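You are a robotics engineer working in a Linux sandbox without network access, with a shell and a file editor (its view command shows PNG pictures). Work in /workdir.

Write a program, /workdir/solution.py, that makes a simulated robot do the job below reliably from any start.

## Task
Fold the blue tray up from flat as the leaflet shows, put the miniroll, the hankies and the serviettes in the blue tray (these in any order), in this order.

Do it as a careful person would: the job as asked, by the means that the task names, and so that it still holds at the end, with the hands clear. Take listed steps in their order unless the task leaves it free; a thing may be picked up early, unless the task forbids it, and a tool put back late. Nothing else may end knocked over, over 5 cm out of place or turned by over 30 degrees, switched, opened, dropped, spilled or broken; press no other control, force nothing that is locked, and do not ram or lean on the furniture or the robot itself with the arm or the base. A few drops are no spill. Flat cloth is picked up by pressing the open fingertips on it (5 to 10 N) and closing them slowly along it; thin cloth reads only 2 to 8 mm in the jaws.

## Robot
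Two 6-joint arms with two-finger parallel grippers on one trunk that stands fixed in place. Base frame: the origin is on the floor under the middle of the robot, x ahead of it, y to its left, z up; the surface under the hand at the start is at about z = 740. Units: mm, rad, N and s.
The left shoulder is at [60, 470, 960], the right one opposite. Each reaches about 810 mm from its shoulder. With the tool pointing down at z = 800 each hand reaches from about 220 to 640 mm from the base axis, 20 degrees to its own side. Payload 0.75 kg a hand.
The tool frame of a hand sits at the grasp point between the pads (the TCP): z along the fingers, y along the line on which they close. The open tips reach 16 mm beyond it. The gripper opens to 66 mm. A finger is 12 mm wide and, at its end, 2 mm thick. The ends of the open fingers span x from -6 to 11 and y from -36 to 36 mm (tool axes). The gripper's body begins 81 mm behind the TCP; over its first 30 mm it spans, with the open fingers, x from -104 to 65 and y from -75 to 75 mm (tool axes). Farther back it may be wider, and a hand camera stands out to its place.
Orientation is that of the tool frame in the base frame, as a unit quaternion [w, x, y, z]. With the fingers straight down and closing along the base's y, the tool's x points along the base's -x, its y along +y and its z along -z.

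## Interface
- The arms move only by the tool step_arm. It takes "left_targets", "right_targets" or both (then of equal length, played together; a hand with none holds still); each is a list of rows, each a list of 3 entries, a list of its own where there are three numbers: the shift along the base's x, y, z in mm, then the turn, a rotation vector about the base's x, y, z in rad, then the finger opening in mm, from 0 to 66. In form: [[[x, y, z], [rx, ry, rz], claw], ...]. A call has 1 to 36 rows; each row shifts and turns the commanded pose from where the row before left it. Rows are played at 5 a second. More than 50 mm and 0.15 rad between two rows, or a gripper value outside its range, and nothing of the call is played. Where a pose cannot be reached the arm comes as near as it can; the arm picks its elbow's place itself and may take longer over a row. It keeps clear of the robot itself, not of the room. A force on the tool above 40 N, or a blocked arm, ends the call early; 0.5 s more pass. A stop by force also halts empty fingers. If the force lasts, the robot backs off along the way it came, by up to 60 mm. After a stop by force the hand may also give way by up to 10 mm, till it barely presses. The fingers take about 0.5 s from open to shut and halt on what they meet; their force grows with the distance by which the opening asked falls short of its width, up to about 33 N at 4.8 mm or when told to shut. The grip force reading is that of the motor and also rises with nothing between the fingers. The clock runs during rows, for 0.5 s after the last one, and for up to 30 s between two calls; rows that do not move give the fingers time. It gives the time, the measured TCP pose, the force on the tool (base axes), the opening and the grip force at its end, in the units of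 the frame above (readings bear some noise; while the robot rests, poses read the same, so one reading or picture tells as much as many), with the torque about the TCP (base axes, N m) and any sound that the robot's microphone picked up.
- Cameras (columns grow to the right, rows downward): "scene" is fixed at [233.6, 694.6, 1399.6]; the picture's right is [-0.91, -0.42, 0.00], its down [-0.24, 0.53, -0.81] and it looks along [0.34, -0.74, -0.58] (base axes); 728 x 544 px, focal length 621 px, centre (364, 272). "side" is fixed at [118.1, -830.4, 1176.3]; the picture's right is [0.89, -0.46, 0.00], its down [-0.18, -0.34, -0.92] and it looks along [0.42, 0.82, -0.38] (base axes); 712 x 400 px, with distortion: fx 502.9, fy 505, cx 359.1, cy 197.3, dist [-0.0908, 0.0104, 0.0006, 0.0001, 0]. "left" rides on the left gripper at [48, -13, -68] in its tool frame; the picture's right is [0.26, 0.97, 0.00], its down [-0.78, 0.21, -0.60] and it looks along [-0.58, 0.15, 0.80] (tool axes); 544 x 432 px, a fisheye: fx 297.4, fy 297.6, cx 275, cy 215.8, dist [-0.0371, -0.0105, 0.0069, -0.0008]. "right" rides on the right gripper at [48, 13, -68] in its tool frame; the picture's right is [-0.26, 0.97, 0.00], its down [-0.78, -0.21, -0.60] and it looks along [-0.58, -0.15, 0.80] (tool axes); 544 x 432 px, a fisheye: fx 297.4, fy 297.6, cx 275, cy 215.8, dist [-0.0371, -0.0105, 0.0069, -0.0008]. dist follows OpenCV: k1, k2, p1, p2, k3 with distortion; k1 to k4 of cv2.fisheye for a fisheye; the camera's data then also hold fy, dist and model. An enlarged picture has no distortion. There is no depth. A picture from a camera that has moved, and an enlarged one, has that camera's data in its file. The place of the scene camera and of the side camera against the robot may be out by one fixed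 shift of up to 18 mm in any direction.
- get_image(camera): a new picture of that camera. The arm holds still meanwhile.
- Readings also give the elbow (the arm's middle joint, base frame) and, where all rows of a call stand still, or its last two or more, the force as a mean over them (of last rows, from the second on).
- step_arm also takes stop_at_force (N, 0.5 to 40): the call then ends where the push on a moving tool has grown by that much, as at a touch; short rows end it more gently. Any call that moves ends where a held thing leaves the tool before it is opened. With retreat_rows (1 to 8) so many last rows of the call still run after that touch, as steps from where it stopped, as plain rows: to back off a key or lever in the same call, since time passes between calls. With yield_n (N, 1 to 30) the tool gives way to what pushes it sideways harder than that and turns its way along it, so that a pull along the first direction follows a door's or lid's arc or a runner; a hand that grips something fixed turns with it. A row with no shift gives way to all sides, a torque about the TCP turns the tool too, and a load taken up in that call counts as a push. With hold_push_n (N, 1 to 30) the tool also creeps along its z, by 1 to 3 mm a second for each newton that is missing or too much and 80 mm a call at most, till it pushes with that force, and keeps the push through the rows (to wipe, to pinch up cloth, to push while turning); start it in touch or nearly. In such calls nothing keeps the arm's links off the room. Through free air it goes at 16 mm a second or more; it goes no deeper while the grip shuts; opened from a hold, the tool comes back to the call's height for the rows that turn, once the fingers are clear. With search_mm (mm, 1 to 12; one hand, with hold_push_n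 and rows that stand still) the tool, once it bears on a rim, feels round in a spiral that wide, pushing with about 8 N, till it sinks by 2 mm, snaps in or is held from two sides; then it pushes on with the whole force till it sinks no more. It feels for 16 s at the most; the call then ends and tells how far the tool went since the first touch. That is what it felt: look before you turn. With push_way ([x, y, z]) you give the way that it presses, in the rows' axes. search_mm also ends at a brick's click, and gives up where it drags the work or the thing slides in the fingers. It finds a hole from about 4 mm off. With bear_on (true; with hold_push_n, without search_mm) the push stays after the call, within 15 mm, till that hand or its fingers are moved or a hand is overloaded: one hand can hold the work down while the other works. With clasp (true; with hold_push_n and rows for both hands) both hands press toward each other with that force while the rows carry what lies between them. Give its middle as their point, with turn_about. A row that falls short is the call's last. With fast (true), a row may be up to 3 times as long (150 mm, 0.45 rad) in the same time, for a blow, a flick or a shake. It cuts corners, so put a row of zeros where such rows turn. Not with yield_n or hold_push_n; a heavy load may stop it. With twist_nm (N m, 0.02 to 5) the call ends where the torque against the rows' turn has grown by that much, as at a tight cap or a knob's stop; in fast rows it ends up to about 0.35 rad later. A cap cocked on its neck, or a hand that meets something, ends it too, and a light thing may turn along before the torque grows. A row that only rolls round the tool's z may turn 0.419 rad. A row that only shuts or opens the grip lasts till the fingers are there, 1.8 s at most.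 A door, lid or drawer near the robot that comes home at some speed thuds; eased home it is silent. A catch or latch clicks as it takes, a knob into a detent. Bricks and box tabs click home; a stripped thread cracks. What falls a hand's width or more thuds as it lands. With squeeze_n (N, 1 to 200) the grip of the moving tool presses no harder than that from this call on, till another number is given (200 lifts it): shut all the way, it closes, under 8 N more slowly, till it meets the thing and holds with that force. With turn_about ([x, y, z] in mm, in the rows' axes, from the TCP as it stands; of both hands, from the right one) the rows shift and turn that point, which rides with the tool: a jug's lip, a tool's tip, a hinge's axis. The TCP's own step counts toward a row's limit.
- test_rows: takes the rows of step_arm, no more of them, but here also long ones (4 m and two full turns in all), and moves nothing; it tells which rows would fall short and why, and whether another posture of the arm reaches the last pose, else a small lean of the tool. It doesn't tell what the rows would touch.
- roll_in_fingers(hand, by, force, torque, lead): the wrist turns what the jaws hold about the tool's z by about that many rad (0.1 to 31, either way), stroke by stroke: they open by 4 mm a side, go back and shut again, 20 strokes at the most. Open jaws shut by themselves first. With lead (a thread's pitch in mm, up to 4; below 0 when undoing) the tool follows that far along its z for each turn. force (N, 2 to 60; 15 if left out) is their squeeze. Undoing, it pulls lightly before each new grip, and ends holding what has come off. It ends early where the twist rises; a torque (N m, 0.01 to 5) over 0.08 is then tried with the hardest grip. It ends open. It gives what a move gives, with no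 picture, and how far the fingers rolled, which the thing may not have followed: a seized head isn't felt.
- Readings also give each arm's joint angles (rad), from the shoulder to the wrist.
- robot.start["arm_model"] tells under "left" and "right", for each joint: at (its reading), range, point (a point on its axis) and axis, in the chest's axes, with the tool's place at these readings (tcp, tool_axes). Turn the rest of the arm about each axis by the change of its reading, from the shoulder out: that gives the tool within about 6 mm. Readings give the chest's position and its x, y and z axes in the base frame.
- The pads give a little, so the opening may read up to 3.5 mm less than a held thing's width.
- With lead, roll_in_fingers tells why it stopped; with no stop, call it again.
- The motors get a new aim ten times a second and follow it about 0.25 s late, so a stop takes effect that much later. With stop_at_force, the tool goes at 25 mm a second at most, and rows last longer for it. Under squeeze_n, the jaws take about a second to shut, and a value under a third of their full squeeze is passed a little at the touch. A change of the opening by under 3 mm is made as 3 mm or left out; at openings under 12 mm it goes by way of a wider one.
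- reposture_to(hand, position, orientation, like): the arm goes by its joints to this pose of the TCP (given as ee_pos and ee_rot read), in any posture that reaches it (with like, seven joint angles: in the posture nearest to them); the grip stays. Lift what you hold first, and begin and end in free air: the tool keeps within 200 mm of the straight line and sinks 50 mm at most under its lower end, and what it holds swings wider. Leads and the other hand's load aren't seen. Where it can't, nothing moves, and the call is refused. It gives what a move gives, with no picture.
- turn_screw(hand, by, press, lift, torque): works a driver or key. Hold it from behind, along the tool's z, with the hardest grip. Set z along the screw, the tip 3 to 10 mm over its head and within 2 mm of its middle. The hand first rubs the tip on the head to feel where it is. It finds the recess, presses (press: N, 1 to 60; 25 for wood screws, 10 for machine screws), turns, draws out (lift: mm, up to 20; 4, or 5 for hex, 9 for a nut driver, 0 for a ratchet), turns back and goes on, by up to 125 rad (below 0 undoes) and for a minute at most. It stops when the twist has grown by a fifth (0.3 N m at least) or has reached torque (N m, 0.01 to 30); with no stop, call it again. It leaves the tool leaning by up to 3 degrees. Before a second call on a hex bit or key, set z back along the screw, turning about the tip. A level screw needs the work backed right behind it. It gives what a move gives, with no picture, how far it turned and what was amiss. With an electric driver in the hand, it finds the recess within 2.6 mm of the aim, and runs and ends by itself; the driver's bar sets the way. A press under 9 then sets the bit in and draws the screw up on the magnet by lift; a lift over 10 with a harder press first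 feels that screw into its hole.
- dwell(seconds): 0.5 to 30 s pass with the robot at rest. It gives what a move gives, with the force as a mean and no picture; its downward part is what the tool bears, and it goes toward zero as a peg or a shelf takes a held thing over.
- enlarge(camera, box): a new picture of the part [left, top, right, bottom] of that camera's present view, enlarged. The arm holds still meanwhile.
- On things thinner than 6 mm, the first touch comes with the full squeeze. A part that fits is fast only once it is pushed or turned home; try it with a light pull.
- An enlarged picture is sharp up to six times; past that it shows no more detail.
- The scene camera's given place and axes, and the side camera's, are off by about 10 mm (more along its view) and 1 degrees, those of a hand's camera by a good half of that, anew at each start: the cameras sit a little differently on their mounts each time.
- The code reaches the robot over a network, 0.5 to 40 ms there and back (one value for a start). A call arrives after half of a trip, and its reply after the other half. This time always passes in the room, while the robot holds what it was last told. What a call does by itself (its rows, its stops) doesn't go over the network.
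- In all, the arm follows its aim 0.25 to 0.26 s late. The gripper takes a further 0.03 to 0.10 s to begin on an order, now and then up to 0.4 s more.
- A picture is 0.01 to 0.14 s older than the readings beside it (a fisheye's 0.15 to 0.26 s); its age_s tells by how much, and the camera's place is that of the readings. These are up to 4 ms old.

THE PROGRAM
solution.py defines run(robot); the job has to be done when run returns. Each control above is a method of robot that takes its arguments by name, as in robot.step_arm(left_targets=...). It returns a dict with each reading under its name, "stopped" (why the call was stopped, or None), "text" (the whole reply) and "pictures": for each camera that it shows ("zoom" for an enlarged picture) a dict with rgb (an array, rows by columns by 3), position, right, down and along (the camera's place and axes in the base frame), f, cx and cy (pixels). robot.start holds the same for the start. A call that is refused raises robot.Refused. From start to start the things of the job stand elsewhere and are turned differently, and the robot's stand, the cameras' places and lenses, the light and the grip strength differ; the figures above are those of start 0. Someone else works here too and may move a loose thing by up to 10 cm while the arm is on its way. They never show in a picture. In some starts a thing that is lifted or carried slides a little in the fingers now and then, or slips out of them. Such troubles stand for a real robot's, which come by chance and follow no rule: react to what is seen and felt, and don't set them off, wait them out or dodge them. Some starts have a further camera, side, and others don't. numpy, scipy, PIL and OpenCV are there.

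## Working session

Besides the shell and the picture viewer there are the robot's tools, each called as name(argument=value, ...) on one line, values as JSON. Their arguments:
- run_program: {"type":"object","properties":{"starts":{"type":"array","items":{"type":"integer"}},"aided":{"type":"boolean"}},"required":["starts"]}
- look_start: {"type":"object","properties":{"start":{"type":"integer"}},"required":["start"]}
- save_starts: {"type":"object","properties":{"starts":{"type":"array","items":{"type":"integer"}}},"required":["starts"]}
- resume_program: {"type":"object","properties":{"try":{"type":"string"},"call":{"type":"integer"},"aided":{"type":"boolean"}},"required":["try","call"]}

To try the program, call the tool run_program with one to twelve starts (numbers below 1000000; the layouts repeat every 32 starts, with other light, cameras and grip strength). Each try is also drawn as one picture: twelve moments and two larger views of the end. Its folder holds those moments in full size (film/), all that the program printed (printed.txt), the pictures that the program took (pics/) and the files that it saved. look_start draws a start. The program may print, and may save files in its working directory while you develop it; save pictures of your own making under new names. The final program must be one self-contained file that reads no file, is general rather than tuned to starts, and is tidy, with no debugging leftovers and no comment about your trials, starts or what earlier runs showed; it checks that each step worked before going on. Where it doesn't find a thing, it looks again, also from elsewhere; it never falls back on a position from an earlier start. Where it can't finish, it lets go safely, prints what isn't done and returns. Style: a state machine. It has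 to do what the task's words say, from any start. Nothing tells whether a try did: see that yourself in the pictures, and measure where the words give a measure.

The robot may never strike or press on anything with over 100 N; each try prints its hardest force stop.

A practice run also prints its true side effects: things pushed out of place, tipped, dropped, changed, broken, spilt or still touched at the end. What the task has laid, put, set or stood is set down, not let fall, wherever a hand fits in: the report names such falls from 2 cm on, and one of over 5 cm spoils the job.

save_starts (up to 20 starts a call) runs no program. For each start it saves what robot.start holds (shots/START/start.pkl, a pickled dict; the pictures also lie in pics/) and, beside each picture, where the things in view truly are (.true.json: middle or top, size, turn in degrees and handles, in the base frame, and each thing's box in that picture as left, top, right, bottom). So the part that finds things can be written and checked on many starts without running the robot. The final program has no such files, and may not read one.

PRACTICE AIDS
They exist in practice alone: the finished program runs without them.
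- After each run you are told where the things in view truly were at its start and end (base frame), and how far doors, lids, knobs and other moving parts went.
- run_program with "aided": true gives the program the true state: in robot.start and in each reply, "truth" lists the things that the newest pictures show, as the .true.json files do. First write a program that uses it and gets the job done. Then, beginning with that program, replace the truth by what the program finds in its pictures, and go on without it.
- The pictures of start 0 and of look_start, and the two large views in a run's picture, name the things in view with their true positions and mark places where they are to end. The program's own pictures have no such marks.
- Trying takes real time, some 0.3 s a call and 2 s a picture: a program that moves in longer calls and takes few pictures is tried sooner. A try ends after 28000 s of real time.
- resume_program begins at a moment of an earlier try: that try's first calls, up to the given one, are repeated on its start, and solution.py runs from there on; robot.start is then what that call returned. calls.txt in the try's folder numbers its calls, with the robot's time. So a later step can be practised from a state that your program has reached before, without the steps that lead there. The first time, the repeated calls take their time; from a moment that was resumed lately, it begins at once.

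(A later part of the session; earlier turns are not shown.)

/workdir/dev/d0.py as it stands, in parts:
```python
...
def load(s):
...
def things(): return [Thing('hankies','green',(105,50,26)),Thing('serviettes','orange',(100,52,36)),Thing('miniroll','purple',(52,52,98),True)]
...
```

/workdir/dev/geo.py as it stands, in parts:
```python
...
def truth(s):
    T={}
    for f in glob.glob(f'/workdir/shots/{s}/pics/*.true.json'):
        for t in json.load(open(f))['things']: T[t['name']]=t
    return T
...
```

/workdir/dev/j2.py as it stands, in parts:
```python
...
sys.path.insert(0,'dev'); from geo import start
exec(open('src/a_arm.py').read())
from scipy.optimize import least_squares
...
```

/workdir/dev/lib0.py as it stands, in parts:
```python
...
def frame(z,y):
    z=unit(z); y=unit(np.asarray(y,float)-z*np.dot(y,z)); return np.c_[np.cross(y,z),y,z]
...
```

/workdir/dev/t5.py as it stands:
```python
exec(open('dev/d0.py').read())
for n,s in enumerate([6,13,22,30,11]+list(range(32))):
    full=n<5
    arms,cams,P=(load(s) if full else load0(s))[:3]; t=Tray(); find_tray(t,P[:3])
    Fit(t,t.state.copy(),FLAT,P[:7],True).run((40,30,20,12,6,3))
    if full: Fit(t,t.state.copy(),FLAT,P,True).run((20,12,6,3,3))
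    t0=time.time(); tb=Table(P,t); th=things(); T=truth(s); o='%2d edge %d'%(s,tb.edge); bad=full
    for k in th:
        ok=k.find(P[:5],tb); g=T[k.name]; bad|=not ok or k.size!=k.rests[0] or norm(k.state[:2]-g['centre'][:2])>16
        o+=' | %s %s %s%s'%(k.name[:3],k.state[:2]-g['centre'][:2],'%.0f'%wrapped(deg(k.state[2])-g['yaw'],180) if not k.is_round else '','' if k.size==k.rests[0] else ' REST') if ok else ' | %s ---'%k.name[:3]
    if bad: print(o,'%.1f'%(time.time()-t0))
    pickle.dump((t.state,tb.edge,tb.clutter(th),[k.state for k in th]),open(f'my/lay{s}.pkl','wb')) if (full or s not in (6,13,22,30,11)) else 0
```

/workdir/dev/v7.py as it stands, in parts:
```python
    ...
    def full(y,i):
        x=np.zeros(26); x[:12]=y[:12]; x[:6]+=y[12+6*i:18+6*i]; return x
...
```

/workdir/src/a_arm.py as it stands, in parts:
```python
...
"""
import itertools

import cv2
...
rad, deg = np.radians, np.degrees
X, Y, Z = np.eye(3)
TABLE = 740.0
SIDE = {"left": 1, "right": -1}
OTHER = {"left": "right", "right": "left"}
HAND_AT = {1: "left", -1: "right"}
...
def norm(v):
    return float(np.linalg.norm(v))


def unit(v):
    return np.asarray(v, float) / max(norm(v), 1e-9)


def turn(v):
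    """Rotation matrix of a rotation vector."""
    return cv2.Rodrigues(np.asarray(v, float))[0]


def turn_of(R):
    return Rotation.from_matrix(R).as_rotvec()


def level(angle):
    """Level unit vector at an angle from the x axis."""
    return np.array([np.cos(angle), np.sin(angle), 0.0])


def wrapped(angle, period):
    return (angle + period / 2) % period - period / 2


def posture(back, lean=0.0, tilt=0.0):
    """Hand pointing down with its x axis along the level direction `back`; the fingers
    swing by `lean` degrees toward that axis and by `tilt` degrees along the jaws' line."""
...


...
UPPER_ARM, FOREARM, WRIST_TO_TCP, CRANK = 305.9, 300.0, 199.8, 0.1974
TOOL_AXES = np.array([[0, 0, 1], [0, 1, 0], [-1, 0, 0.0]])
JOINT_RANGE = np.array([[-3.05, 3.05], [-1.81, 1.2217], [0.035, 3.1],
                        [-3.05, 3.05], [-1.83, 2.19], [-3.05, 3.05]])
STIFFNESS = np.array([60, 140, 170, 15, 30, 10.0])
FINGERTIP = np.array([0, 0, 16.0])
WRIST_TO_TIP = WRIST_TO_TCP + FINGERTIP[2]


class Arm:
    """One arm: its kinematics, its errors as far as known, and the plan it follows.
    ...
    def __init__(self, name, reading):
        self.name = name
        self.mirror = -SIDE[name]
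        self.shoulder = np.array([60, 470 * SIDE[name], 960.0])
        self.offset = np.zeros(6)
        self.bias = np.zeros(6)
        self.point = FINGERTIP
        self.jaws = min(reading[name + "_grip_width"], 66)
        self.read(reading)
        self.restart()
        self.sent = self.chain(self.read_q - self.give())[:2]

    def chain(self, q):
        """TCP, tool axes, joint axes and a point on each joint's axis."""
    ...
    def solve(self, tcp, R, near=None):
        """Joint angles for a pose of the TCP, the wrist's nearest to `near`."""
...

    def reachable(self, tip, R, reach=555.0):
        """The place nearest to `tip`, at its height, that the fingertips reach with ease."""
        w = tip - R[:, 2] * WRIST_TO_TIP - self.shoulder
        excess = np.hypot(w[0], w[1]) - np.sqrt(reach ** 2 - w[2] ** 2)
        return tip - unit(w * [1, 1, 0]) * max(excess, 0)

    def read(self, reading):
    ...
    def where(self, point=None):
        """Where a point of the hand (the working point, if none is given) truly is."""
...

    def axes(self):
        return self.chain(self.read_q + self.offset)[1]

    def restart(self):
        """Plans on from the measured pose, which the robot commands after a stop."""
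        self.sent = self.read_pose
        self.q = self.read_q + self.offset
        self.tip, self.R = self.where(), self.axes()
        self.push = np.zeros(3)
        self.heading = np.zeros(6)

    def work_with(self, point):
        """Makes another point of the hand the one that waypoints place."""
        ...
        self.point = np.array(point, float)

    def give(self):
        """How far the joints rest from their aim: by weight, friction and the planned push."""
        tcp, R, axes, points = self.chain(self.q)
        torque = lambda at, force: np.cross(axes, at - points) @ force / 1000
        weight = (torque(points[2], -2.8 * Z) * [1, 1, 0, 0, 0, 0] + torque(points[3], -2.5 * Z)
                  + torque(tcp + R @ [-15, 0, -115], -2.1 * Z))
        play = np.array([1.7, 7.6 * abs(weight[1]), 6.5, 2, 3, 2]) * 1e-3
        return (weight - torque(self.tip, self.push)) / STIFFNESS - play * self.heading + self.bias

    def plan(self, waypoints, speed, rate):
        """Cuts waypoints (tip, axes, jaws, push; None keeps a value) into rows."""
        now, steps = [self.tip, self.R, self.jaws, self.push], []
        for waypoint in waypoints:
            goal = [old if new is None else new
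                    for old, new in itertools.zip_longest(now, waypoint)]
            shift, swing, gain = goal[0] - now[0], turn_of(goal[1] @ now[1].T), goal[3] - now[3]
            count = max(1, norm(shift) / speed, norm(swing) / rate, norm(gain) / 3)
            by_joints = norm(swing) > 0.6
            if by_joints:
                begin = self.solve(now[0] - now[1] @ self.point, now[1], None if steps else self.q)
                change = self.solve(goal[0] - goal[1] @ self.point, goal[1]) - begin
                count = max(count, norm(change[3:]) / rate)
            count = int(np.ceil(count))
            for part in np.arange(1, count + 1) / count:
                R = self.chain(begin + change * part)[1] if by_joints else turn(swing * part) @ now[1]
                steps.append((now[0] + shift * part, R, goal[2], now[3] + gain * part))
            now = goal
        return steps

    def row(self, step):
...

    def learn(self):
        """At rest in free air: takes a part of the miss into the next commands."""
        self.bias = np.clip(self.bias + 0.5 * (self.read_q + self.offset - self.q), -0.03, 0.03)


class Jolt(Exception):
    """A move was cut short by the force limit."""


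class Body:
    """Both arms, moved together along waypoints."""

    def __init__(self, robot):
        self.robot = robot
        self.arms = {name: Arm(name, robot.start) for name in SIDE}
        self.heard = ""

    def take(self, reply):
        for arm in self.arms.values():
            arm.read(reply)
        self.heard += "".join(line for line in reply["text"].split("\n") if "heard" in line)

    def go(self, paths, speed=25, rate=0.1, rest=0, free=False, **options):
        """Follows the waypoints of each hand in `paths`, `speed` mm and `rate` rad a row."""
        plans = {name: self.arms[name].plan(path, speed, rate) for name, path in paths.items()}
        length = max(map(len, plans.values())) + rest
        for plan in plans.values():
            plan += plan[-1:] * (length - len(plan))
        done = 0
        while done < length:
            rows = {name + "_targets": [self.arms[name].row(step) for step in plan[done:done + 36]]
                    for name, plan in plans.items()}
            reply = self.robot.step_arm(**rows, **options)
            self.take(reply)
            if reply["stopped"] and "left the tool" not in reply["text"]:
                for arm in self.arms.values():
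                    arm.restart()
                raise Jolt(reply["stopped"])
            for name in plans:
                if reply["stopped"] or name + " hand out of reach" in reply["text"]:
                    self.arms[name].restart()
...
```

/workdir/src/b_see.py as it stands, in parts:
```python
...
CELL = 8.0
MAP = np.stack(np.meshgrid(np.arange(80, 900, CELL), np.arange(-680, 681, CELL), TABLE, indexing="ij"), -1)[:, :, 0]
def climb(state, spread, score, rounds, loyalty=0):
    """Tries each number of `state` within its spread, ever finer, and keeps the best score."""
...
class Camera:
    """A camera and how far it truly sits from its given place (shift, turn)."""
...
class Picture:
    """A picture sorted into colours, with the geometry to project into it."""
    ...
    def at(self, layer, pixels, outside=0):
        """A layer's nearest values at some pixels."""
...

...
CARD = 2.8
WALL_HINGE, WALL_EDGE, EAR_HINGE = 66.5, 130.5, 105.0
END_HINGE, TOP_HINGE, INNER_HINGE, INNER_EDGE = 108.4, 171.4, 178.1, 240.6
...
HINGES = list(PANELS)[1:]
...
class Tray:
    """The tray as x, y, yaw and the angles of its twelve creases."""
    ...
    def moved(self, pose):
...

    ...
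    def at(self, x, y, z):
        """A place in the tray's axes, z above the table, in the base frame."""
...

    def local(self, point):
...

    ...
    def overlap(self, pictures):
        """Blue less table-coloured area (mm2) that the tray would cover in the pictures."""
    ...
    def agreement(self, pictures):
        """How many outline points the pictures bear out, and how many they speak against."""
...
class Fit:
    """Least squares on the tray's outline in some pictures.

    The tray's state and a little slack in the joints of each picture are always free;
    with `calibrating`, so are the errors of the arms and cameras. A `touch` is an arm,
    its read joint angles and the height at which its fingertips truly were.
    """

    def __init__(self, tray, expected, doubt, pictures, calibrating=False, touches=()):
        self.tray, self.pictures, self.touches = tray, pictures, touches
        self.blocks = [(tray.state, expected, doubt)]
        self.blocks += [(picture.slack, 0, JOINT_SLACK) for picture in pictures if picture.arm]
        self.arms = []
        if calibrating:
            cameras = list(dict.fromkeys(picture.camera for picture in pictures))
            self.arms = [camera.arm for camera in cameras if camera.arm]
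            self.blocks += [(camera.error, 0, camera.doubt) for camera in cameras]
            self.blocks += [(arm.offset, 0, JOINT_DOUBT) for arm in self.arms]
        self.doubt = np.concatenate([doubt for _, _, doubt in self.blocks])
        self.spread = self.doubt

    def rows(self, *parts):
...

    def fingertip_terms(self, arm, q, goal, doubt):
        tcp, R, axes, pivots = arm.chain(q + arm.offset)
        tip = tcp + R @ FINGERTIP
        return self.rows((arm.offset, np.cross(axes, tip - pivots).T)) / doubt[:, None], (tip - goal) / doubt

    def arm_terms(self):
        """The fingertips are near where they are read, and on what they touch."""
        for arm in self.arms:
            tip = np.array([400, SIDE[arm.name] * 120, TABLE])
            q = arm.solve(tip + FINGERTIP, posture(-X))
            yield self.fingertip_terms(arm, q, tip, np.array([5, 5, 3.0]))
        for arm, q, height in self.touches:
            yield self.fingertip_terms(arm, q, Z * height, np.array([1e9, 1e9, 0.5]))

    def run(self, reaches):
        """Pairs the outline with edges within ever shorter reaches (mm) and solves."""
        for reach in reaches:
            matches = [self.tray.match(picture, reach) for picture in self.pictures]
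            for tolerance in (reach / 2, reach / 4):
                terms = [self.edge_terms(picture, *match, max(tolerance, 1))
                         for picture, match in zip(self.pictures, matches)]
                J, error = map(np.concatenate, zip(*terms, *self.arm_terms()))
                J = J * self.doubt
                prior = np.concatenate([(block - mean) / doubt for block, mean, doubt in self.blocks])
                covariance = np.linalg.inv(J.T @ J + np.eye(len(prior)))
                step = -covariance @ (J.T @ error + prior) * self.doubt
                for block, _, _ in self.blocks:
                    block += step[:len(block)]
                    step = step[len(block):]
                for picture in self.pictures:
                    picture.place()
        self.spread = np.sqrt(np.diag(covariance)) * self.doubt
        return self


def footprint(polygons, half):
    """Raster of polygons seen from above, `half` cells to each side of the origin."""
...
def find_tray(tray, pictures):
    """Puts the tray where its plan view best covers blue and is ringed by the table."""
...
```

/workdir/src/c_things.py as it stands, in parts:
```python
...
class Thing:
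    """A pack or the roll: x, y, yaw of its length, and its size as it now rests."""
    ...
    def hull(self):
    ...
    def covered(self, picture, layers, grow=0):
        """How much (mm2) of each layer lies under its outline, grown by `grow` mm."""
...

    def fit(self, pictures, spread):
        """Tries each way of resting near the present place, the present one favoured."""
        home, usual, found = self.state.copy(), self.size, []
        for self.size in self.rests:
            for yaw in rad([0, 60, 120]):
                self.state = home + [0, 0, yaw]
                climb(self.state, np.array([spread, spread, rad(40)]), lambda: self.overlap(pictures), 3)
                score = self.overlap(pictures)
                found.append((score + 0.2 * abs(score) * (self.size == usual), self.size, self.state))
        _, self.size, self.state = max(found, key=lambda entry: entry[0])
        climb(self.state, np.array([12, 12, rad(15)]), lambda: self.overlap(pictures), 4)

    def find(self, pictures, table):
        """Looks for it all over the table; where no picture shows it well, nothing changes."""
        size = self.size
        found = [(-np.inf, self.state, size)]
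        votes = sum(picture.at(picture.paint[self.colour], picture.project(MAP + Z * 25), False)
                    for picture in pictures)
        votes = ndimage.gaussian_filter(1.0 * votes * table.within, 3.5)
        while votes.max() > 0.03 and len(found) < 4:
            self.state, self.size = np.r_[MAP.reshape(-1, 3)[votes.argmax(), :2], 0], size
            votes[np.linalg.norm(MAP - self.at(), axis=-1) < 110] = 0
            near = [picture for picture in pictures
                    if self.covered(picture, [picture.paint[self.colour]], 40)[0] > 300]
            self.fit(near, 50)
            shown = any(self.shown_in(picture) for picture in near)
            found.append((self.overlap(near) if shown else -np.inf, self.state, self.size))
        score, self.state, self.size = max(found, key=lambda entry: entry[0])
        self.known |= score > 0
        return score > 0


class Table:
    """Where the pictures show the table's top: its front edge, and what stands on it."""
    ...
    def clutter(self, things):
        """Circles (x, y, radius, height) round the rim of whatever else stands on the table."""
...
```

```bash
cd /workdir
python3 - <<'E'
s=open('src/a_arm.py').read()
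s=s.replace("        self.bias = np.zeros(6)\n","")
s=s.replace(" - play * self.heading + self.bias"," - play * self.heading")
s=s.replace('''                steps.append((now[0] + shift * part, R, goal[2], now[3] + gain * part))''',
'''                jaws = goal[2] if min(now[2], goal[2]) < 12 else round(now[2] + (goal[2] - now[2]) * part)
                steps.append((now[0] + shift * part, R, jaws, now[3] + gain * part))''')
i=s.index('    def learn(self)'); 
s=s[:i]+'''    def learn(self):
        """At rest in free air: takes most of the miss into the next commands."""
        tcp, R = self.chain(self.q - self.offset)[:2]
        self.sent = (self.sent[0] + 0.6 * (self.read_pose[0] - tcp),
                     turn(0.6 * turn_of(self.read_pose[1] @ R.T)) @ self.sent[1])


class Jolt(Exception):
    """A move was cut short, by the force limit or by a carried thing slipping out."""


class Body:
    """Both arms, moved together along waypoints."""

    def __init__(self, robot):
        self.robot = robot
        self.arms = {name: Arm(name, robot.start) for name in SIDE}
        self.clicks = 0
        self.carrying = False

    def take(self, reply):
        for arm in self.arms.values():
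            arm.read(reply)
        self.clicks += sum(line.count("click") for line in reply["text"].split("\\n") if "heard" in line)

    def go(self, paths, speed=35, rate=0.14, rest=0, free=False, **options):
        """Follows the waypoints of each hand in `paths`, `speed` mm and `rate` rad a row."""
        plans = {name: self.arms[name].plan(path, speed, rate) for name, path in paths.items()}
        length = max(map(len, plans.values())) + rest
        for plan in plans.values():
            plan += plan[-1:] * (length - len(plan))
        done = 0
        while done < length:
            rows = {name + "_targets": [self.arms[name].row(step) for step in plan[done:done + 36]]
                    for name, plan in plans.items()}
            reply = self.robot.step_arm(**rows, **options)
            self.take(reply)
            slipped = "left the tool" in reply["text"]
            if reply["stopped"] and not slipped:
                for arm in self.arms.values():
                    arm.restart()
                raise Jolt(reply["stopped"])
            reached = done + 36
            for name, plan in plans.items():
                arm = self.arms[name]
                if reply["stopped"] or name + " hand out of reach" in reply["text"]:
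                    arm.restart()
                    free = False
                if reply["stopped"]:
                    gaps = [norm(tip - arm.tip) + 100 * norm(R - arm.R) for tip, R, *_ in plan[done:done + 36]]
                    reached = min(reached, done + 1 + int(np.argmin(gaps)))
            if slipped and self.carrying:
                raise Jolt(reply["stopped"])
            done = reached
        if free:
            for name in plans:
                self.arms[name].learn()

    def dwell(self, seconds):
        self.take(self.robot.dwell(seconds=seconds))
'''
s=s.replace('''    def axes(self):
        return self.chain(self.read_q + self.offset)[1]
''','''    def axes(self):
        return self.chain(self.read_q + self.offset)[1]

    def lag(self):
        return self.where() - self.tip

    def stretch(self, tip, R):
        """Distance from the shoulder to the wrist at a pose of the fingertips."""
        return norm(tip - R[:, 2] * WRIST_TO_TIP - self.shoulder)
''')
s=s.replace('''    def reachable(self, tip, R, reach=555.0):''','''    def reachable(self, tip, R, reach=REACH):''')
s=s.replace('''WRIST_TO_TIP = WRIST_TO_TCP + FINGERTIP[2]
''','''WRIST_TO_TIP = WRIST_TO_TCP + FINGERTIP[2]
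REACH = 583.0
SHOULDER = {name: np.array([60, 470 * side, 960.0]) for name, side in SIDE.items()}
''')
s=s.replace("self.shoulder = np.array([60, 470 * SIDE[name], 960.0])","self.shoulder = SHOULDER[name]")
s=s.replace('''JOINT_RANGE = np.array([[-3.05, 3.05], [-1.81, 1.2217], [0.035, 3.1],
                        [-3.05, 3.05], [-1.83, 2.19], [-3.05, 3.05]])
''','')
s=s.replace("X, Y, Z = np.eye(3)\n","X, Y, Z = np.eye(3)\nNO_PUSH = np.zeros(3)\n").replace("self.push = np.zeros(3)","self.push = NO_PUSH")
open('src/a_arm.py','w').write(s)
E
cat > src/d_steps.py <<'E'


# ---------------------------------------------------------------- steps, in the tray's axes

class Step:
    """A piece of work at the tray.

    `legs` are (mm a row, waypoints) for the `point` of the working hand, `holds` the poses
    in which hands press on the card, and `pressed` further spots that need the table under them.
    """

    def __init__(self, kind, part=None, hand=None, legs=(), holds=None, point=FINGERTIP, pressed=()):
        self.kind, self.part, self.hand, self.legs, self.point = kind, part, hand, legs, point
        self.holds = holds or {}
        self.poses = [(hand, tip + R @ (FINGERTIP - point), R, jaws)
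                      for _, path in legs for tip, R, jaws, *_ in path]
        self.poses += [(name, *pose) for name, pose in self.holds.items()]
        self.pressed = np.array([*pressed, *(tip for tip, _, _ in self.holds.values())]).reshape(-1, 3)


def hold(sy, x, y, lean, jaws):
    """The hand of side `sy` standing on flat card, leaning toward its own side."""
    tip = np.array([x, sy * y, CARD + 6 * np.sin(rad(lean))])
    return {HAND_AT[sy]: (tip, posture(-sy * Y, lean), jaws)}


def hold_inside(sy):
    return hold(sy, 0, 42, 22, 56)


def drag_step(tray, leans):
    holds = {}
    for sy, lean in leans.items():
        holds |= hold(sy, 0, 140, lean, 0) if tray["outer", sy] < 8 else hold_inside(sy)
    return Step("drag", holds=holds)


def crease_step(hinge, sy):
    """One fingertip on the table at a flat flap's edge, the other on its crease; then a roll."""
    outward = PANELS[hinge][2]
    if hinge[0] == "wall":
        edge, upright = outward * WALL_EDGE + sy * 85 * Y, posture(-sy * Y)
    else:
        edge, upright = outward * INNER_EDGE, posture(-X)
    way = np.sign(upright[:, 1] @ outward)
    outer, inner = np.array([-4, way * 33, 16]), np.array([-4, -way * 33, 16])
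    rolled = lambda angle: turn(np.cross(outward, Z) * rad(angle)) @ upright
    path = [(edge + 6 * outward, rolled(-5), 66)]
    path += [(edge - 66 * outward + rolled(angle) @ (outer - inner), rolled(angle), 66) for angle in (0, 20, 40)]
    step = Step("crease", hinge, HAND_AT[sy], [(2, path)], hold(-sy, 0, 78, 22, 24), outer, [edge + 10 * outward])
    step.edge, step.outward, step.rolled, step.pivot = edge, outward, rolled, inner
    return step


def wall_step(sx, sy, start, top):
    """The outer finger hooks a creased long wall and sweeps it over to `top` degrees and back."""
    def waypoint(radius, angle, tilt=0, share=0.0, inward=0.0, down=0.0, off=0.0):
        along = np.array([sx * np.cos(rad(angle)), 0, np.sin(rad(angle))])
        across = np.array([-sx * along[2], 0, sx * along[0]])
        tip = np.array([sx * WALL_HINGE, sy * 68, CARD / 2]) + along * radius - across * off
        push = across * share * (23.4 + 1.56 * angle) / radius - along * inward - Z * down
        return tip, posture(-sy * Y, 16, sx * sy * tilt), 66, push

    if start < 45:
        rim, R = waypoint(64, start, 10)[:2]
        rim[2] = max(rim[2] - 13.4, 2)
        low = deg(np.arcsin(rim[2] / 60))
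        entry = (rim + sx * 8 * X, R, 66, NO_PUSH)
        hook = [(rim - sx * 5 * X, R, 66, NO_PUSH), (rim - sx * 5 * X, R, 66, waypoint(64, start, inward=2.5)[3]),
                waypoint(59, low + 10, 10, 0.6, 2.5), waypoint(56, max(35, low + 15), 10, 0.9, 2),
                waypoint(51, 50, 5, 1, 1)]
    else:
        entry = waypoint(50, start - 16)
        hook = [waypoint(50, start, off=3)]
    sweep = [waypoint(50, angle, 0, min(1, (angle - start) / 45), off=3)
             for angle in (65, 80, 95, 110, 125, 136) if angle > start + 8]
    over = [waypoint(52, top, 0, 1, down=0.3 * (top - 136), off=3)]
    back = [waypoint(52, angle, 0, share, off=3) for angle, share in ((135, 0.6), (115, 0.3), (100, 0.1), (85, 0))]
    legs = [(4, [entry]), (4, hook), (8, sweep), (3, over), (14, back + [waypoint(57, 72)])]
    return Step("wall", ("wall", sx), HAND_AT[sy], legs, hold(-sy, -sx * 28, 60, 14, 24),
                np.array([0, -sx * sy * 33, 16]))


def ear_step(sx, sy, wall, start):
    """The jaws take an ear by its top edge and turn it in well past square, then back."""
    def waypoint(angle, jaws, lift=0, wall=89):
        up = np.array([sx * np.cos(rad(wall)), 0, np.sin(rad(wall))])
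        away = sy * Y * np.cos(rad(angle)) + np.array([-sx * up[2], 0, sx * up[0]]) * np.sin(rad(angle))
        tip = np.array([sx * WALL_HINGE, sy * EAR_HINGE, CARD / 2]) + up * (46 + lift) + away * 36
        return tip, np.c_[sx * away, np.cross(-up, sx * away), -up], jaws, NO_PUSH

    first = max(start, -12)
    seen = waypoint(start, 44, wall=wall)[0], *waypoint(first, 44)[1:]
    legs = [(12, [seen]), (12, [waypoint(first, 44), waypoint(first, 0)]),
            (12, [waypoint(angle, 0) for angle in np.linspace(first, 166, int((166 - first) / 8) + 2)]),
            (12, [waypoint(angle, 0) for angle in np.linspace(158, 90, 10)]
             + [waypoint(90, 24), waypoint(90, 24), waypoint(90, 24, 35)])]
    return Step("ear", ("ear", sx, sy), HAND_AT[sy], legs, hold_inside(-sy))


def end_step(sy, outer, top, inner):
    """Raises an end flap, bends its top over the ears and brings the inner wall down inside.

    The flap's present angles tell where the work begins.
    """
    def flap(outer, top, inner, along, off):
        """Place (Y, z) off the inner wall's under face, and the way that pushes it over."""
        a, b, c = (np.array([np.cos(angle), np.sin(angle)]) for angle in rad(np.cumsum([outer, top, inner])))
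        over = np.array([-c[1], c[0]])
        return (np.array([END_HINGE, CARD / 2]) + (TOP_HINGE - END_HINGE) * a + (INNER_HINGE - TOP_HINGE) * b
                + along * c - off * over), over

    def waypoint(finger, place, tilt, jaws=66, push=(0, 0)):
        """`finger` is 1 for the outer fingertip, -1 for the inner one, 0 for their middle."""
        y, z = place + finger * jaws / 2 * np.array([-np.cos(rad(tilt)), np.sin(rad(tilt))])
        return np.array([0, sy * y, z]), posture(-X, 0, -sy * tilt), jaws, np.array([0, sy * push[0], push[1]])

    def on_flap(finger, angles, along, tilt, force=0, off=2.5, jaws=66):
        place, over = flap(*angles, along, off)
        return waypoint(finger, place, tilt, jaws, force * over)

    pad = 14 * np.array([np.sin(rad(17)), np.cos(rad(17))])
    rim = flap(outer, top, inner, 62, 3)[0]
    root = on_flap(1, (40, 0, 17), 15, 18, off=14)
    lift = [
        (5, [waypoint(1, (rim[0] + 11, max(rim[1] - 14, 3)), 12)]),
        (5, [waypoint(1, (rim[0] - 1, max(rim[1] - 14, 3)), 12)]
         + [waypoint(1, flap(*angles, 62, 3)[0] - pad, 12) for angles in ((2, 6, 20), (6, 9, 25), (15, 11, 31))
            if flap(*angles, 62, 3)[0][1] > rim[1]]),
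        (12, [on_flap(1, (angle, 11, 31 + angle / 13), 48, 12) for angle in (22, 35, 50, 65, 78, 90)]),
        (16, [on_flap(1, angles, 48, tilt) for *angles, tilt in
              ((75, 6, 28, 14), (60, 3, 22, 16), (45, 0, 17, 18), (38, 0, 14, 18))] + [root])]
    bend = [
        (8, [on_flap(1, angles, 15, tilt, force) for *angles, tilt, force in
             ((48, 1, 18, 18, 0), (62, 3, 20, 14, 1), (76, 5, 23, 10, 1), (90, 10, 28, 6, 3))]),
        (3, [on_flap(1, (90, 30, 32), 15, 5, 4), on_flap(1, (90, 50, 35), 15, 4, 4)]),
        (3, [on_flap(1, (90, 70, 38), 15, 2, 4), on_flap(1, (90, 88, 42), 15, 0, 4)]),
        (12, [on_flap(1, (88, 70, 35), 15, 0), on_flap(1, (70, 62, 30), 18, 0, off=12), waypoint(1, (112, 120), 0)])]
    tuck = [
        (16, [waypoint(-1, (132, 120), 0), on_flap(-1, (48, 52, 26), 46, 0, off=12)]),
        (8, [on_flap(-1, angles, 46, 0, force) for *angles, force in
             ((50, 54, 27, 0), (65, 58, 31, 1), (80, 64, 35, 1), (90, 72, 40, 1))]),
        (6, [on_flap(-1, (90, 80, 45), 45, 0, 1, jaws=56), on_flap(-1, (90, 85, 55), 45, 0, 1, jaws=44)]),
        (4, [on_flap(-1, (90, 85, 70), 46, 0, 1, jaws=34)]),
        (3, [waypoint(0, (103, 21), 0, 0)] * 2)]
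    if outer < 22:
        legs = lift + bend + tuck
    elif top < 30:
        legs = [(12, [waypoint(1, (max(rim[0], 180) + 16, 50), 18)]), (10, [root])] + bend + tuck
    else:
        legs = [(12, [waypoint(-1, (max(rim[0], 120) + 14, 120), 0)])] + tuck
    return Step("end", ("inner", sy), HAND_AT[sy], legs, hold_inside(-sy))


def pack_step(thing, sy, slots):
    """Stands for setting a thing down at these places along the tray."""
    back = unit(sy * Y - X) if thing.upright else -X
    path = [(np.array([0, y, grip_height(thing) + CARD]), posture(back, -12), 60) for y in slots]
    return Step("pack", thing.name, HAND_AT[sy], [(2, path)])


def grip_height(thing):
    """Height of the fingertips above a held thing's underside."""
    return thing.size[2] * 0.36 if thing.is_round and not thing.upright else max(thing.size[2] - 18, 8)


# ---------------------------------------------------------------- where the tray should lie

STANCES = np.array(list(itertools.product(range(290, 541, 10), range(-170, 171, 10), rad(range(-50, 51, 5)))))
STAND_FRONT, STAND_TOP = 192, 105
LOW, TALL, HALF = 50, 112, 62


def hand_points(jaws):
    """Points on the fingers, the rail and the cameras, from the fingertips in tool axes."""
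    fingers = [(x * min(6 + 0.3 * up, 27), y * (jaws / 2 + 2 + min(0.27 * up, 25)), -up)
               for up in range(0, 97, 16) for x in (-1, 1) for y in (-1, 0, 1)]
    boxes = (((-20, 20), 77, (-96, -119)), ((45, 65), 25, (-94, -116)), ((-120, -95, -70), 45, (-118, -158)))
    return np.array(fingers + [point for xs, half, zs in boxes
                               for point in itertools.product(xs, np.linspace(-half, half, 5), zs)])


def placed(points, poses):
    """x and y in the base frame of points in the tray's axes, a row for each pose."""
    x, y, yaw = poses.T[..., None]
    return (x + np.cos(yaw) * points[:, 0] - np.sin(yaw) * points[:, 1],
            y + np.sin(yaw) * points[:, 0] + np.cos(yaw) * points[:, 1])


class Room:
    """Tells how much room (mm) a step has with the tray at some poses."""

    def __init__(self, tray, table, things):
        self.tray, self.edge, self.things = tray, table.edge, things
        self.clutter = np.array([disc for disc in table.clutter(things) if abs(disc[1]) < 560] + [(0, 0, 0, 0)])
        self.plan = footprint(np.split(tray.moved([0, 0, 0]).rim(Z * 1e4)[0], PANEL_STARTS), HALF)

    def reach(self, step, poses):
        room = np.full(len(poses), np.inf)
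        for hand, tip, R, _ in step.poses:
            wrist = tip - R[:, 2] * WRIST_TO_TIP
            x, y = placed(wrist[None], poses)
            span = np.c_[x, y, np.full(len(poses), TABLE + wrist[2])] - SHOULDER[hand]
            room = np.minimum(room, REACH - np.linalg.norm(span, axis=1))
        return room

    def sweep(self, step):
        """The hands' points, and maps of the distance from them and the card, for low and tall things."""
        cloud = np.concatenate([tip + hand_points(jaws) @ R.T for _, tip, R, jaws in step.poses])
        maps = []
        for height in (LOW, TALL):
            mask = self.plan.copy()
            mask[tuple(np.rint(cloud[cloud[:, 2] < height, :2] / CELL + HALF).astype(int).T)] = 1
            maps.append(ndimage.distance_transform_edt(mask == 0) * CELL)
        return cloud, np.array(maps)

    @staticmethod
    def gap(maps, discs, poses):
        discs = np.asarray(discs)
        x, y, yaw = poses.T[..., None]
        x, y = discs[:, 0] - x, discs[:, 1] - y
        i, j = (np.clip(np.rint(along / CELL) + HALF, 0, 2 * HALF).astype(int)
                for along in (np.cos(yaw) * x + np.sin(yaw) * y, np.cos(yaw) * y - np.sin(yaw) * x))
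        return (maps[1 * (discs[:, 3] > LOW - 10), i, j] - discs[:, 2]).min(1) - 5

    def judge(self, step, poses):
        """Rows of room: the first as to all that is fixed, then one for each loose thing."""
        cloud, maps = self.sweep(step)
        low = cv2.convexHull(cloud[cloud[:, 2] < STAND_TOP, :2].astype(np.float32))[:, 0]
        corners = PANELS["base"][3] * (1 if step.kind == "pack" else 0.7)
        fixed = [self.reach(step, poses), self.gap(maps, self.clutter, poses),
                 placed(low, poses)[0].min(1) - STAND_FRONT,
                 placed(np.r_[step.pressed[:, :2], corners], poses)[0].min(1) - self.edge - 6]
        return np.array([np.min(fixed, 0)] + [self.gap(maps, thing.discs(), poses) for thing in self.things])

    def here(self, step):
        return self.judge(step, self.tray.state[None, :3])[:, 0]

    def drag(self):
        """The hands' poses for dragging, leaning no more than their reach asks."""
        leans = {}
        for sy in (-1, 1):
            for leans[sy] in (12, 22, 32):
                if self.reach(drag_step(self.tray, {sy: leans[sy]}), self.tray.state[None, :3])[0] > 5:
                    break
        return drag_step(self.tray, leans)

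    def choose(self, phases):
        """The best pose for the steps to come, its room, and the things that are in its way.

        A phase lists jobs that may be done in any order; a job lists steps of which one will do.
        """
        now, drag = self.tray.state[:3], self.drag()
        maps = self.sweep(drag)[1]
        way = self.judge(drag, STANCES)
        for part in (0, 0.35, 0.7):
            poses = now + part * (STANCES - now)
            gaps = [self.gap(maps, discs, poses) for discs in [self.clutter] + [t.discs() for t in self.things]]
            gaps[0] += 1000 * (part == 0)
            way = np.minimum(way, np.array(gaps) + 10)
        judged = [[np.array([self.judge(step, STANCES) for step in job]) for job in phase] for phase in phases]
        best = None
        for cleared in itertools.product((False, True), repeat=len(self.things)):
            rows = np.flatnonzero([True, *np.logical_not(cleared)])
            rooms = [np.array([job[:, rows].min(1).max(0) for job in phase]) for phase in judged]
            first = np.minimum(rooms[0].max(0), way[rows].min(0))
            score = 30 * np.minimum(first, 8) - 200 * sum(cleared)
            score -= 0.05 * np.linalg.norm((STANCES - now) * [1, 1, 150], axis=1)
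            open_on = np.ones(len(STANCES))
            for room in rooms:
                score += open_on * (8 * (room > 8) + 0.25 * np.clip(room, 0, 25)).sum(0)
                open_on *= (room > 5).all(0)
            index = score.argmax()
            if best is None or score[index] > best[0]:
                best = score[index], STANCES[index], first[index], list(itertools.compress(self.things, cleared))
        return best[1:]
E
cat > dev/t7.py <<'E'
exec(open('dev/d0.py').read())
def phases(t,th,done):
    P=[[[crease_step(('wall',sx),sy) for sy in (-1,1)] for sx in (-1,1) if t['wall',sx]<9]+[[crease_step(('inner',sy),sy)] for sy in (-1,1) if t['inner',sy]<9],
       [[wall_step(sx,sy,max(t['wall',sx],15),147) for sy in (-1,1)] for sx in (-1,1) if t['wall',sx]<84],
       [[ear_step(sx,sy,90,-28)] for sy in (-1,1) for sx in (-1,1) if t['ear',sx,sy]<78],
       [[end_step(sy,0,0,15)] for sy in (-1,1) if t['outer',sy]<80]]
    a=pack_step(th[0],-1,(-50,22)); b=pack_step(th[2],1,(60,)); a.poses+=b.poses
    return [p for p in P if p]+[[[a]]]
tot=[0,0]
for s in (map(int,sys.argv[1:]) if len(sys.argv)>1 else range(32)):
    st,edge,cl,ts=pickle.load(open(f'my/lay{s}.pkl','rb')); T=truth(s); t=Tray(); t.state=st.copy(); th=things()
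    for k in th: k.state=np.r_[T[k.name]['centre'][:2],rad(T[k.name]['yaw'])]
    class tb: pass
    tb.edge=edge; tb.clutter=lambda th:[d for d in cl if abs(d[1])<280 and d[0]>edge+330]
    o='%2d e%d (%d %d %d)'%(s,edge,*t.state[:2],deg(t.state[2])); t0=time.time()
    for it in range(30):
        R=Room(t,tb,th); P=phases(t,th,0); c=[(R.here(k).min(),k) for job in P[0] for k in job]; ok=[k for m,k in c if m>=0]
        if ok:
            k=ok[0]; o+=' '+k.kind[0]+(k.hand[0] if k.kind in('crease','wall') and k.part[0]=='wall' else '')
            if k.kind=='pack': break
            if k.kind=='crease': t[k.part]=15
            if k.kind=='wall':
                t[k.part]=90
                for sy in (-1,1): t['ear',k.part[1],sy]=-28
            if k.kind=='ear': t[k.part]=90
            if k.kind=='end':
                for n in ('outer','top','inner'): t[n,k.part[1]]=90
            continue
        pose,room,block=R.choose(P)
        if block:
            for b in block: o+=' PARK-'+b.name[:3]; b.state[1]=np.sign(b.state[1])*600; tot[1]+=1
            continue
        o+=' D(%d %d %d|%d)'%(*pose[:2],round(deg(pose[2])),room); tot[0]+=1
        if norm(t.state[:3]-pose)<1e-6: o+=' STUCK'; break
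        t.state[:3]=pose
    print(o,'%.0fs'%(time.time()-t0),flush=True)
print(tot)
E
python3 dev/t7.py
```

```text
 0 e256 (423 -44 -2) cr c c D(380 -30 15|11) cl wr wl e e e e e e p 2s
 1 e264 (448 21 4) cl c c D(380 -20 20|3) cl wr wl e e e e e e p 2s
 2 e216 (348 -112 -23) cr D(390 -10 5|22) cr c c wr wl e e e e e e p 2s
 3 e272 (440 -101 24) cr c D(390 -20 15|43) cl c wr wl e e e e e e p 2s
 4 e256 (435 -88 5) cr c D(380 -40 20|32) cl c wr wl e e e e e e p 2s
 5 e248 (430 58 -2) cl c D(380 -10 15|27) cl c wr wl e e e e e e p 2s
 6 e352 (489 -37 0) c D(440 60 15|17) cl c D(440 80 -30|2) cl wl wr e D(430 60 0|19) e e D(420 -20 0|13) e e e D(450 -50 0|19) p 4s
 7 e304 (463 1 -21) c D(410 40 -25|25) cl cr c wl wr e e e D(390 0 0|21) e e e p 3s
 8 e248 (427 23 10) cl c c D(380 30 -20|24) cr wl wr e e e e e e D(370 -10 -10|24) p 2s
 9 e256 (405 -64 5) cr c c D(380 -30 15|11) cl wr wl e e e e e e p 2s
10 e256 (424 -53 25) cr c c D(380 -40 20|17) cl wr wl e e e e e e p 2s
11 e216 (376 -129 6) cr cr c D(380 -40 20|36) c wr wl e e e e e e p 2s
12 e214 (429 22 -13) cr c c D(370 -10 20|33) cl wr wl e e e e e e p 2s
13 e256 (490 -69 -3) cr c D(380 -30 15|30) cl c wr wl e e e e e e p 2s
14 e208 (344 -46 -15) cr c c D(390 -30 15|31) cr wr wl e e e e e e p 2s
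15 e216 (446 -57 33) D(380 40 -20|11) cl cr c c wl wr e e e e e e D(360 -10 -15|24) p 2s
16 e264 (443 -23 21) D(380 30 -20|15) cl cr c c wl wr e e e e e e D(380 -20 -10|25) p 2s
17 e206 (430 -18 -14) cr cr c c wr wr e e e D(380 -10 5|28) e e e p 1s
18 e280 (486 -103 -15) D(400 -50 25|7) cr cl c c wr wl e e e D(390 -30 5|33) e e e p 2s
19 e184 (419 27 45) D(420 -20 30|8) cl cl c c wr wl e e e D(310 30 10|10) e e e p 2s
20 e216 (398 -44 14) cr c c D(380 -40 20|17) cl wr wl e e e e e e p 2s
21 e264 (418 -23 8) cr c c D(390 -20 15|11) cl wr wl e e e e e e p 1s
22 e278 (450 0 -15) cr c c D(390 -20 15|11) cl wr wl e e e e e e p 2s
23 e216 (381 -1 10) cr cl c c wr wl e e e e e e p 0s
24 e264 (430 -10 1) cr c c D(390 -20 15|11) cl wr wl e e e e e e p 1s
25 e264 (414 -19 13) cr c c D(390 -20 15|11) cl wr wl e e e e e e p 2s
26 e216 (397 -52 -22) cr c D(380 50 -20|34) cl c wl wr e e e e e e D(350 0 -10|24) p 2s
27 e216 (451 -68 22) cr c D(380 -40 20|38) cl c wr wl e e e e e e p 1s
28 e256 (492 14 3) c D(380 30 -20|24) cl cr c wl wr e e e e e e D(370 -10 -10|23) p 2s
29 e184 (402 -13 -25) cr c c D(390 0 -5|15) cr wl wr e e e e e e p 2s
30 e208 (345 -130 23) cr cr c D(380 -40 20|38) c wr wl e e e e e e p 1s
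31 e312 (495 16 11) c D(420 0 25|26) cl c D(420 50 -25|9) cl wl wr e e e D(400 0 0|14) e e e p 3s
[45, 0]
```

```bash
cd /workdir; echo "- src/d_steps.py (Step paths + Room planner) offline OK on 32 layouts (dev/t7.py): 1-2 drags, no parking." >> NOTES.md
cat > src/e_hands.py <<'E'


# ---------------------------------------------------------------- hand skills

SAFE = 135.0
LANDING = (12, 7, 4.5, 2, -0.5, -3)


class Hands:
    """What the hands can do, given where the tray is believed to be."""

    def __init__(self, robot, tray):
        self.body = Body(robot)
        self.arms, self.go, self.tray = self.body.arms, self.body.go, tray
        self.pressing = {}

    def based(self, tip, R, jaws, push=NO_PUSH):
        """A waypoint in the tray's axes, in the base frame."""
        return self.tray.at(*tip), self.tray.axes @ R, jaws, self.tray.axes @ push

    def follow(self, step, legs, **options):
        self.arms[step.hand].work_with(step.point)
        for speed, path in legs:
            self.go({step.hand: [self.based(*waypoint) for waypoint in path]}, speed, 0.145, **options)

    def rise(self, hands):
        """Eases off whatever the hands press on and lifts them straight up."""
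        paths = {}
        for hand in hands:
            arm = self.arms[hand]
            arm.work_with(FINGERTIP)
            if arm.tip[2] < TABLE + SAFE - 1:
                here = arm.tip + arm.lag() * [0.7, 0.7, 0] if hand in self.pressing else arm.tip
                paths[hand] = [(here, None, None, NO_PUSH), (here + Z * 14,),
                               (arm.reachable(np.r_[here[:2], TABLE + SAFE], arm.R),)]
            self.pressing.pop(hand, None)
        if paths:
            self.go(paths, rest=1)

    def travel(self, goals):
        """Takes the hands over everything to above their goals (fingertips, axes, jaws)."""
        self.rise(goals)
        self.go({hand: [(self.arms[hand].reachable(np.r_[tip[:2], max(tip[2], TABLE + SAFE)], R), R, jaws)]
                 for hand, (tip, R, jaws, *_) in goals.items()}, 40, rest=2, free=True)

    def press(self, holds, force):
        """Lands the hands on the card and leaves them pressing."""
        poses = {hand: self.based(*pose) for hand, pose in holds.items()}
        self.go({hand: [(np.r_[tip[:2], self.arms[hand].tip[2] - 10], R), (tip + Z * 26,)]
                 for hand, (tip, R, *_) in poses.items()}, free=True)
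        self.go({hand: [(tip + Z * height,) for height in LANDING] + [(tip - Z * 5, None, None, -Z * force)]
                 for hand, (tip, *_) in poses.items()})
        self.pressing |= {hand: pose[0] for hand, pose in holds.items()}

    def descend(self, step):
        """Brings the working hand down to just above the step's first waypoint."""
        arm = self.arms[step.hand]
        arm.work_with(step.point)
        tip, R, jaws, _ = self.based(*step.legs[0][1][0])
        self.go({step.hand: [(np.r_[tip[:2], max(arm.tip[2] - 10, tip[2] + 25)], R, jaws), (tip + Z * 25,)]},
                free=True)
        self.go({step.hand: [(tip + Z * 8,)]}, 9, free=True)

    def drag(self, holds, goal):
        """Slides the tray to `goal` under the fingertips and notes where they got it."""
        start, paths = self.tray.state[:3].copy(), {}
        for hand, (tip, R, _) in holds.items():
            stages = [self.tray.moved(start + part * (goal - start)) for part in np.linspace(0.25, 1, 4)]
            push = unit(stages[-1].at(*tip) - self.tray.at(*tip)) * 3 - Z * 6
            paths[hand] = [(None, None, None, push)] + [(tray.at(*tip) - Z * 5, tray.axes @ R) for tray in stages]
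        speed = {hand: norm(path[-1][0] - self.arms[hand].tip) for hand, path in paths.items()}
        count = int(max(max(speed.values()) / 28, abs(goal[2] - start[2]) / 0.16)) + 1
        self.go({hand: path[:1] + [(tray.at(*holds[hand][0]) - Z * 5, tray.axes @ holds[hand][1])
                                   for tray in (self.tray.moved(start + part * (goal - start))
                                                for part in np.linspace(0, 1, 4 * count + 1)[1:])]
                 for hand, path in paths.items()})
        left, right = (self.arms[hand].where() for hand in SIDE)
        self.tray.state[2] = np.arctan2((right - left)[0], (left - right)[1])
        middle = self.tray.at(*np.mean([tip for tip, *_ in holds.values()], 0))
        self.tray.state[:2] += ((left + right) / 2 - middle)[:2]

    def crease(self, step, squeeze, force):
        """Pinches a flat flap between its edge and its crease and rolls it up to break the crease."""
        arm = self.arms[step.hand]
        edge, inward = self.tray.at(*step.edge), -self.tray.axes @ step.outward
        rolled = lambda angle: self.tray.axes @ step.rolled(angle)
        move = lambda *waypoint, **options: self.go({step.hand: [waypoint]}, **options)

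        move(edge - 6 * inward - Z * 2, speed=2)
        for _ in range(4):
            if arm.lag()[2] > 1.5:
                break
            move(arm.tip - Z * 1.5)
        floor = arm.where()[2]
        move(arm.tip + 7 * inward, speed=2.5)
        for _ in range(5):
            before = arm.where()
            move(arm.tip + 2.5 * inward - Z * max(before[2] - floor, 0))
            past = (arm.where() - edge) @ inward
            if past > 2 or past > -3 and (arm.where() - before) @ inward < 0.8:
                break

        angle, heights = -5, []
        move(None, None, None, -Z * force)
        for _ in range(12):
            angle += 1.2 if (arm.where(step.pivot) - arm.where())[2] > 5 else 0.6
            move(None, rolled(angle))
            heights.append(arm.where()[2])
            if len(heights) > 1 and (arm.torque @ np.cross(Z, inward) < -0.05 or heights[-1] > heights[0] + 0.5):
                break

        arm.work_with(step.pivot)
        move(None, None, 45, squeeze_n=squeeze)
        move(None, rolled(angle + 2), None, 3 * inward - Z * force, rate=0.02)
        for angle in (20, 40):
            move(None, rolled(angle), rate=0.08)
            if arm.width < 50:
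                break
        move(None, None, 66, NO_PUSH, squeeze_n=200)
        self.go({step.hand: [(arm.tip + Z * 20,), (arm.tip + Z * 60, rolled(0))]}, 12)

    def raise_wall(self, step):
        """Holds the wall overfolded for a while, so that it springs back to upright."""
        self.follow(step, step.legs[:-1])
        self.body.dwell(8)
        self.follow(step, step.legs[-1:])

    def fold_ear(self, step):
        """Tells whether the ear stayed in the jaws."""
        self.follow(step, step.legs[:-1])
        self.body.dwell(4)
        held = 0.5 < self.arms[step.hand].width < 9
        self.follow(step, step.legs[-1:])
        return held

    def close_end(self, step):
        """Pinches the end's two walls together, then slides down them till the tabs click."""
        arm, clicks = self.arms[step.hand], self.body.clicks
        self.follow(step, step.legs)
        tip = self.tray.at(0, step.part[1] * 105, 21)
        for squeeze, depth in ((12, 0), (4, 0), (4, 5), (8, 10), (4, 4), (4, 11)):
            if self.body.clicks >= clicks + 2:
                break
            self.go({step.hand: [(tip - Z * depth,)]}, 2, rest=1 if depth else 2, squeeze_n=squeeze)
        self.go({step.hand: [(None,), (None,)]}, squeeze_n=3)
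        self.go({step.hand: [(None, None, min(arm.width + 6, 66)), (None,), (None, None, 24), (None, None, 36)]},
                squeeze_n=200)
        return self.body.clicks > clicks

    def take(self, hand, tip, R, width):
        """Closes on a thing from above and tells whether something of its width is held."""
        arm = self.arms[hand]
        self.go({hand: [(arm.reachable(tip - R[:, 2] * 45, R, REACH + 10), R)]}, 30, free=True)
        self.go({hand: [(tip,)]}, 10)
        if arm.lag()[2] > 9:
            return False
        self.go({hand: [(None, None, 0), (None,), (None,)]}, squeeze_n=15)
        self.body.carrying = abs(arm.width - width + 2) < 7
        return self.body.carrying

    def carry(self, hand, path, speed, **options):
        """Moves a held thing; a grip that has closed on nothing counts as a jolt."""
        arm = self.arms[hand]
        width = arm.width
        self.go({hand: path}, speed, 0.1, **options)
        if arm.width < width - 12:
            raise Jolt("the thing slipped out")

    def let_go(self, hand, gap=8):
        arm = self.arms[hand]
        self.body.carrying = False
        self.go({hand: [(None, None, min(max(arm.width + gap, 14), 66), NO_PUSH), (None,)]}, squeeze_n=200)

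    def pull(self, hand, tip, R, shift):
        """Slides a thing along the table with the closed fingertips on its top."""
        arm = self.arms[hand]
        self.go({hand: [(arm.reachable(tip + Z * 26, R, REACH + 10), R, 0)]}, 30, free=True)
        self.go({hand: [(tip + Z * height,) for height in LANDING] + [(tip - Z * 6, None, None, -Z * 3)]})
        self.pressing[hand] = tip
        self.go({hand: [(arm.tip + shift,)]}, 8)
        self.rise([hand])
E
python3 - <<'E'
s=open('/workdir/src/e_hands.py').read()
i=s.index("        start, paths = self.tray.state[:3].copy(), {}"); j=s.index("        left, right = (self.arms")
s=s[:i]+'''        change = goal - self.tray.state[:3]
        count = int((norm(change[:2]) + 140 * abs(change[2])) / 7) + 1
        stages = [self.tray.moved(goal - change * part / count) for part in range(count)][::-1]
        self.go({hand: [(None, None, None, unit(stages[-1].at(*tip) - self.tray.at(*tip)) * 3 - Z * 6)]
                 + [(tray.at(*tip) - Z * 5, tray.axes @ R) for tray in stages]
                 for hand, (tip, R, _) in holds.items()})
'''+s[j:]
open('/workdir/src/e_hands.py','w').write(s)
E
cat > src/f_job.py <<'E'


# ---------------------------------------------------------------- the job

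# Per hand, about the blank: distance to its side, height, azimuth, lean and tilt.
CALIBRATION_VIEWS = ((170, 200, 90, 0, 0), (190, 140, 110, 15, 20), (170, 150, 180, -15, -25),
                     (190, 150, 180, 15, 10), (170, 170, -135, 25, 0), (165, 150, -90, 30, 15),
                     (160, 135, -90, 10, -15))
# Per hand, over its side of the table: x, distance to its side, height, lean and tilt.
SURVEY_VIEWS = ((280, 330, 280, 0, 0), (420, 430, 260, 0, -15), (380, 230, 240, 10, 0), (260, 470, 250, 25, 10))
FLOOR_END, RIM_HEIGHT = 100.0, 66.0


class GiveUp(Exception):
    """The job cannot be finished."""


class Job:
    """The state machine: each state is a method that returns the next one."""

    def __init__(self, robot):
        self.robot = robot
        self.tray = Tray()
        self.hands = Hands(robot, self.tray)
        self.arms = self.hands.arms
        self.cameras = {"scene": Camera(), **{hand: Camera(arm) for hand, arm in self.arms.items()}}
        self.pictures = [Picture(robot.start["pictures"][name], camera) for name, camera in self.cameras.items()]
        self.things = [Thing("hankies", "green", (105, 50, 26)), Thing("serviettes", "orange", (100, 52, 36)),
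                       Thing("miniroll", "purple", (52, 52, 98), is_round=True)]
        self.table = self.step = self.goal = self.thing = None
        self.outcomes, self.felt = [{}], True
        self.done, self.packed = set(), []
        self.tries = collections.Counter()

    def run(self):
        state = self.survey
        while state:
            try:
                state = self.enter(state)
            except (GiveUp, self.robot.Refused) as reason:
                return self.abandon(reason)

    def enter(self, state):
        try:
            return state()
        except Jolt:
            self.count("recovering from a jolt or a slip", 14)
            return self.recover

    def count(self, what, limit):
        """Numbers the attempts at something, from 0, and gives up past the limit."""
        self.tries[what] += 1
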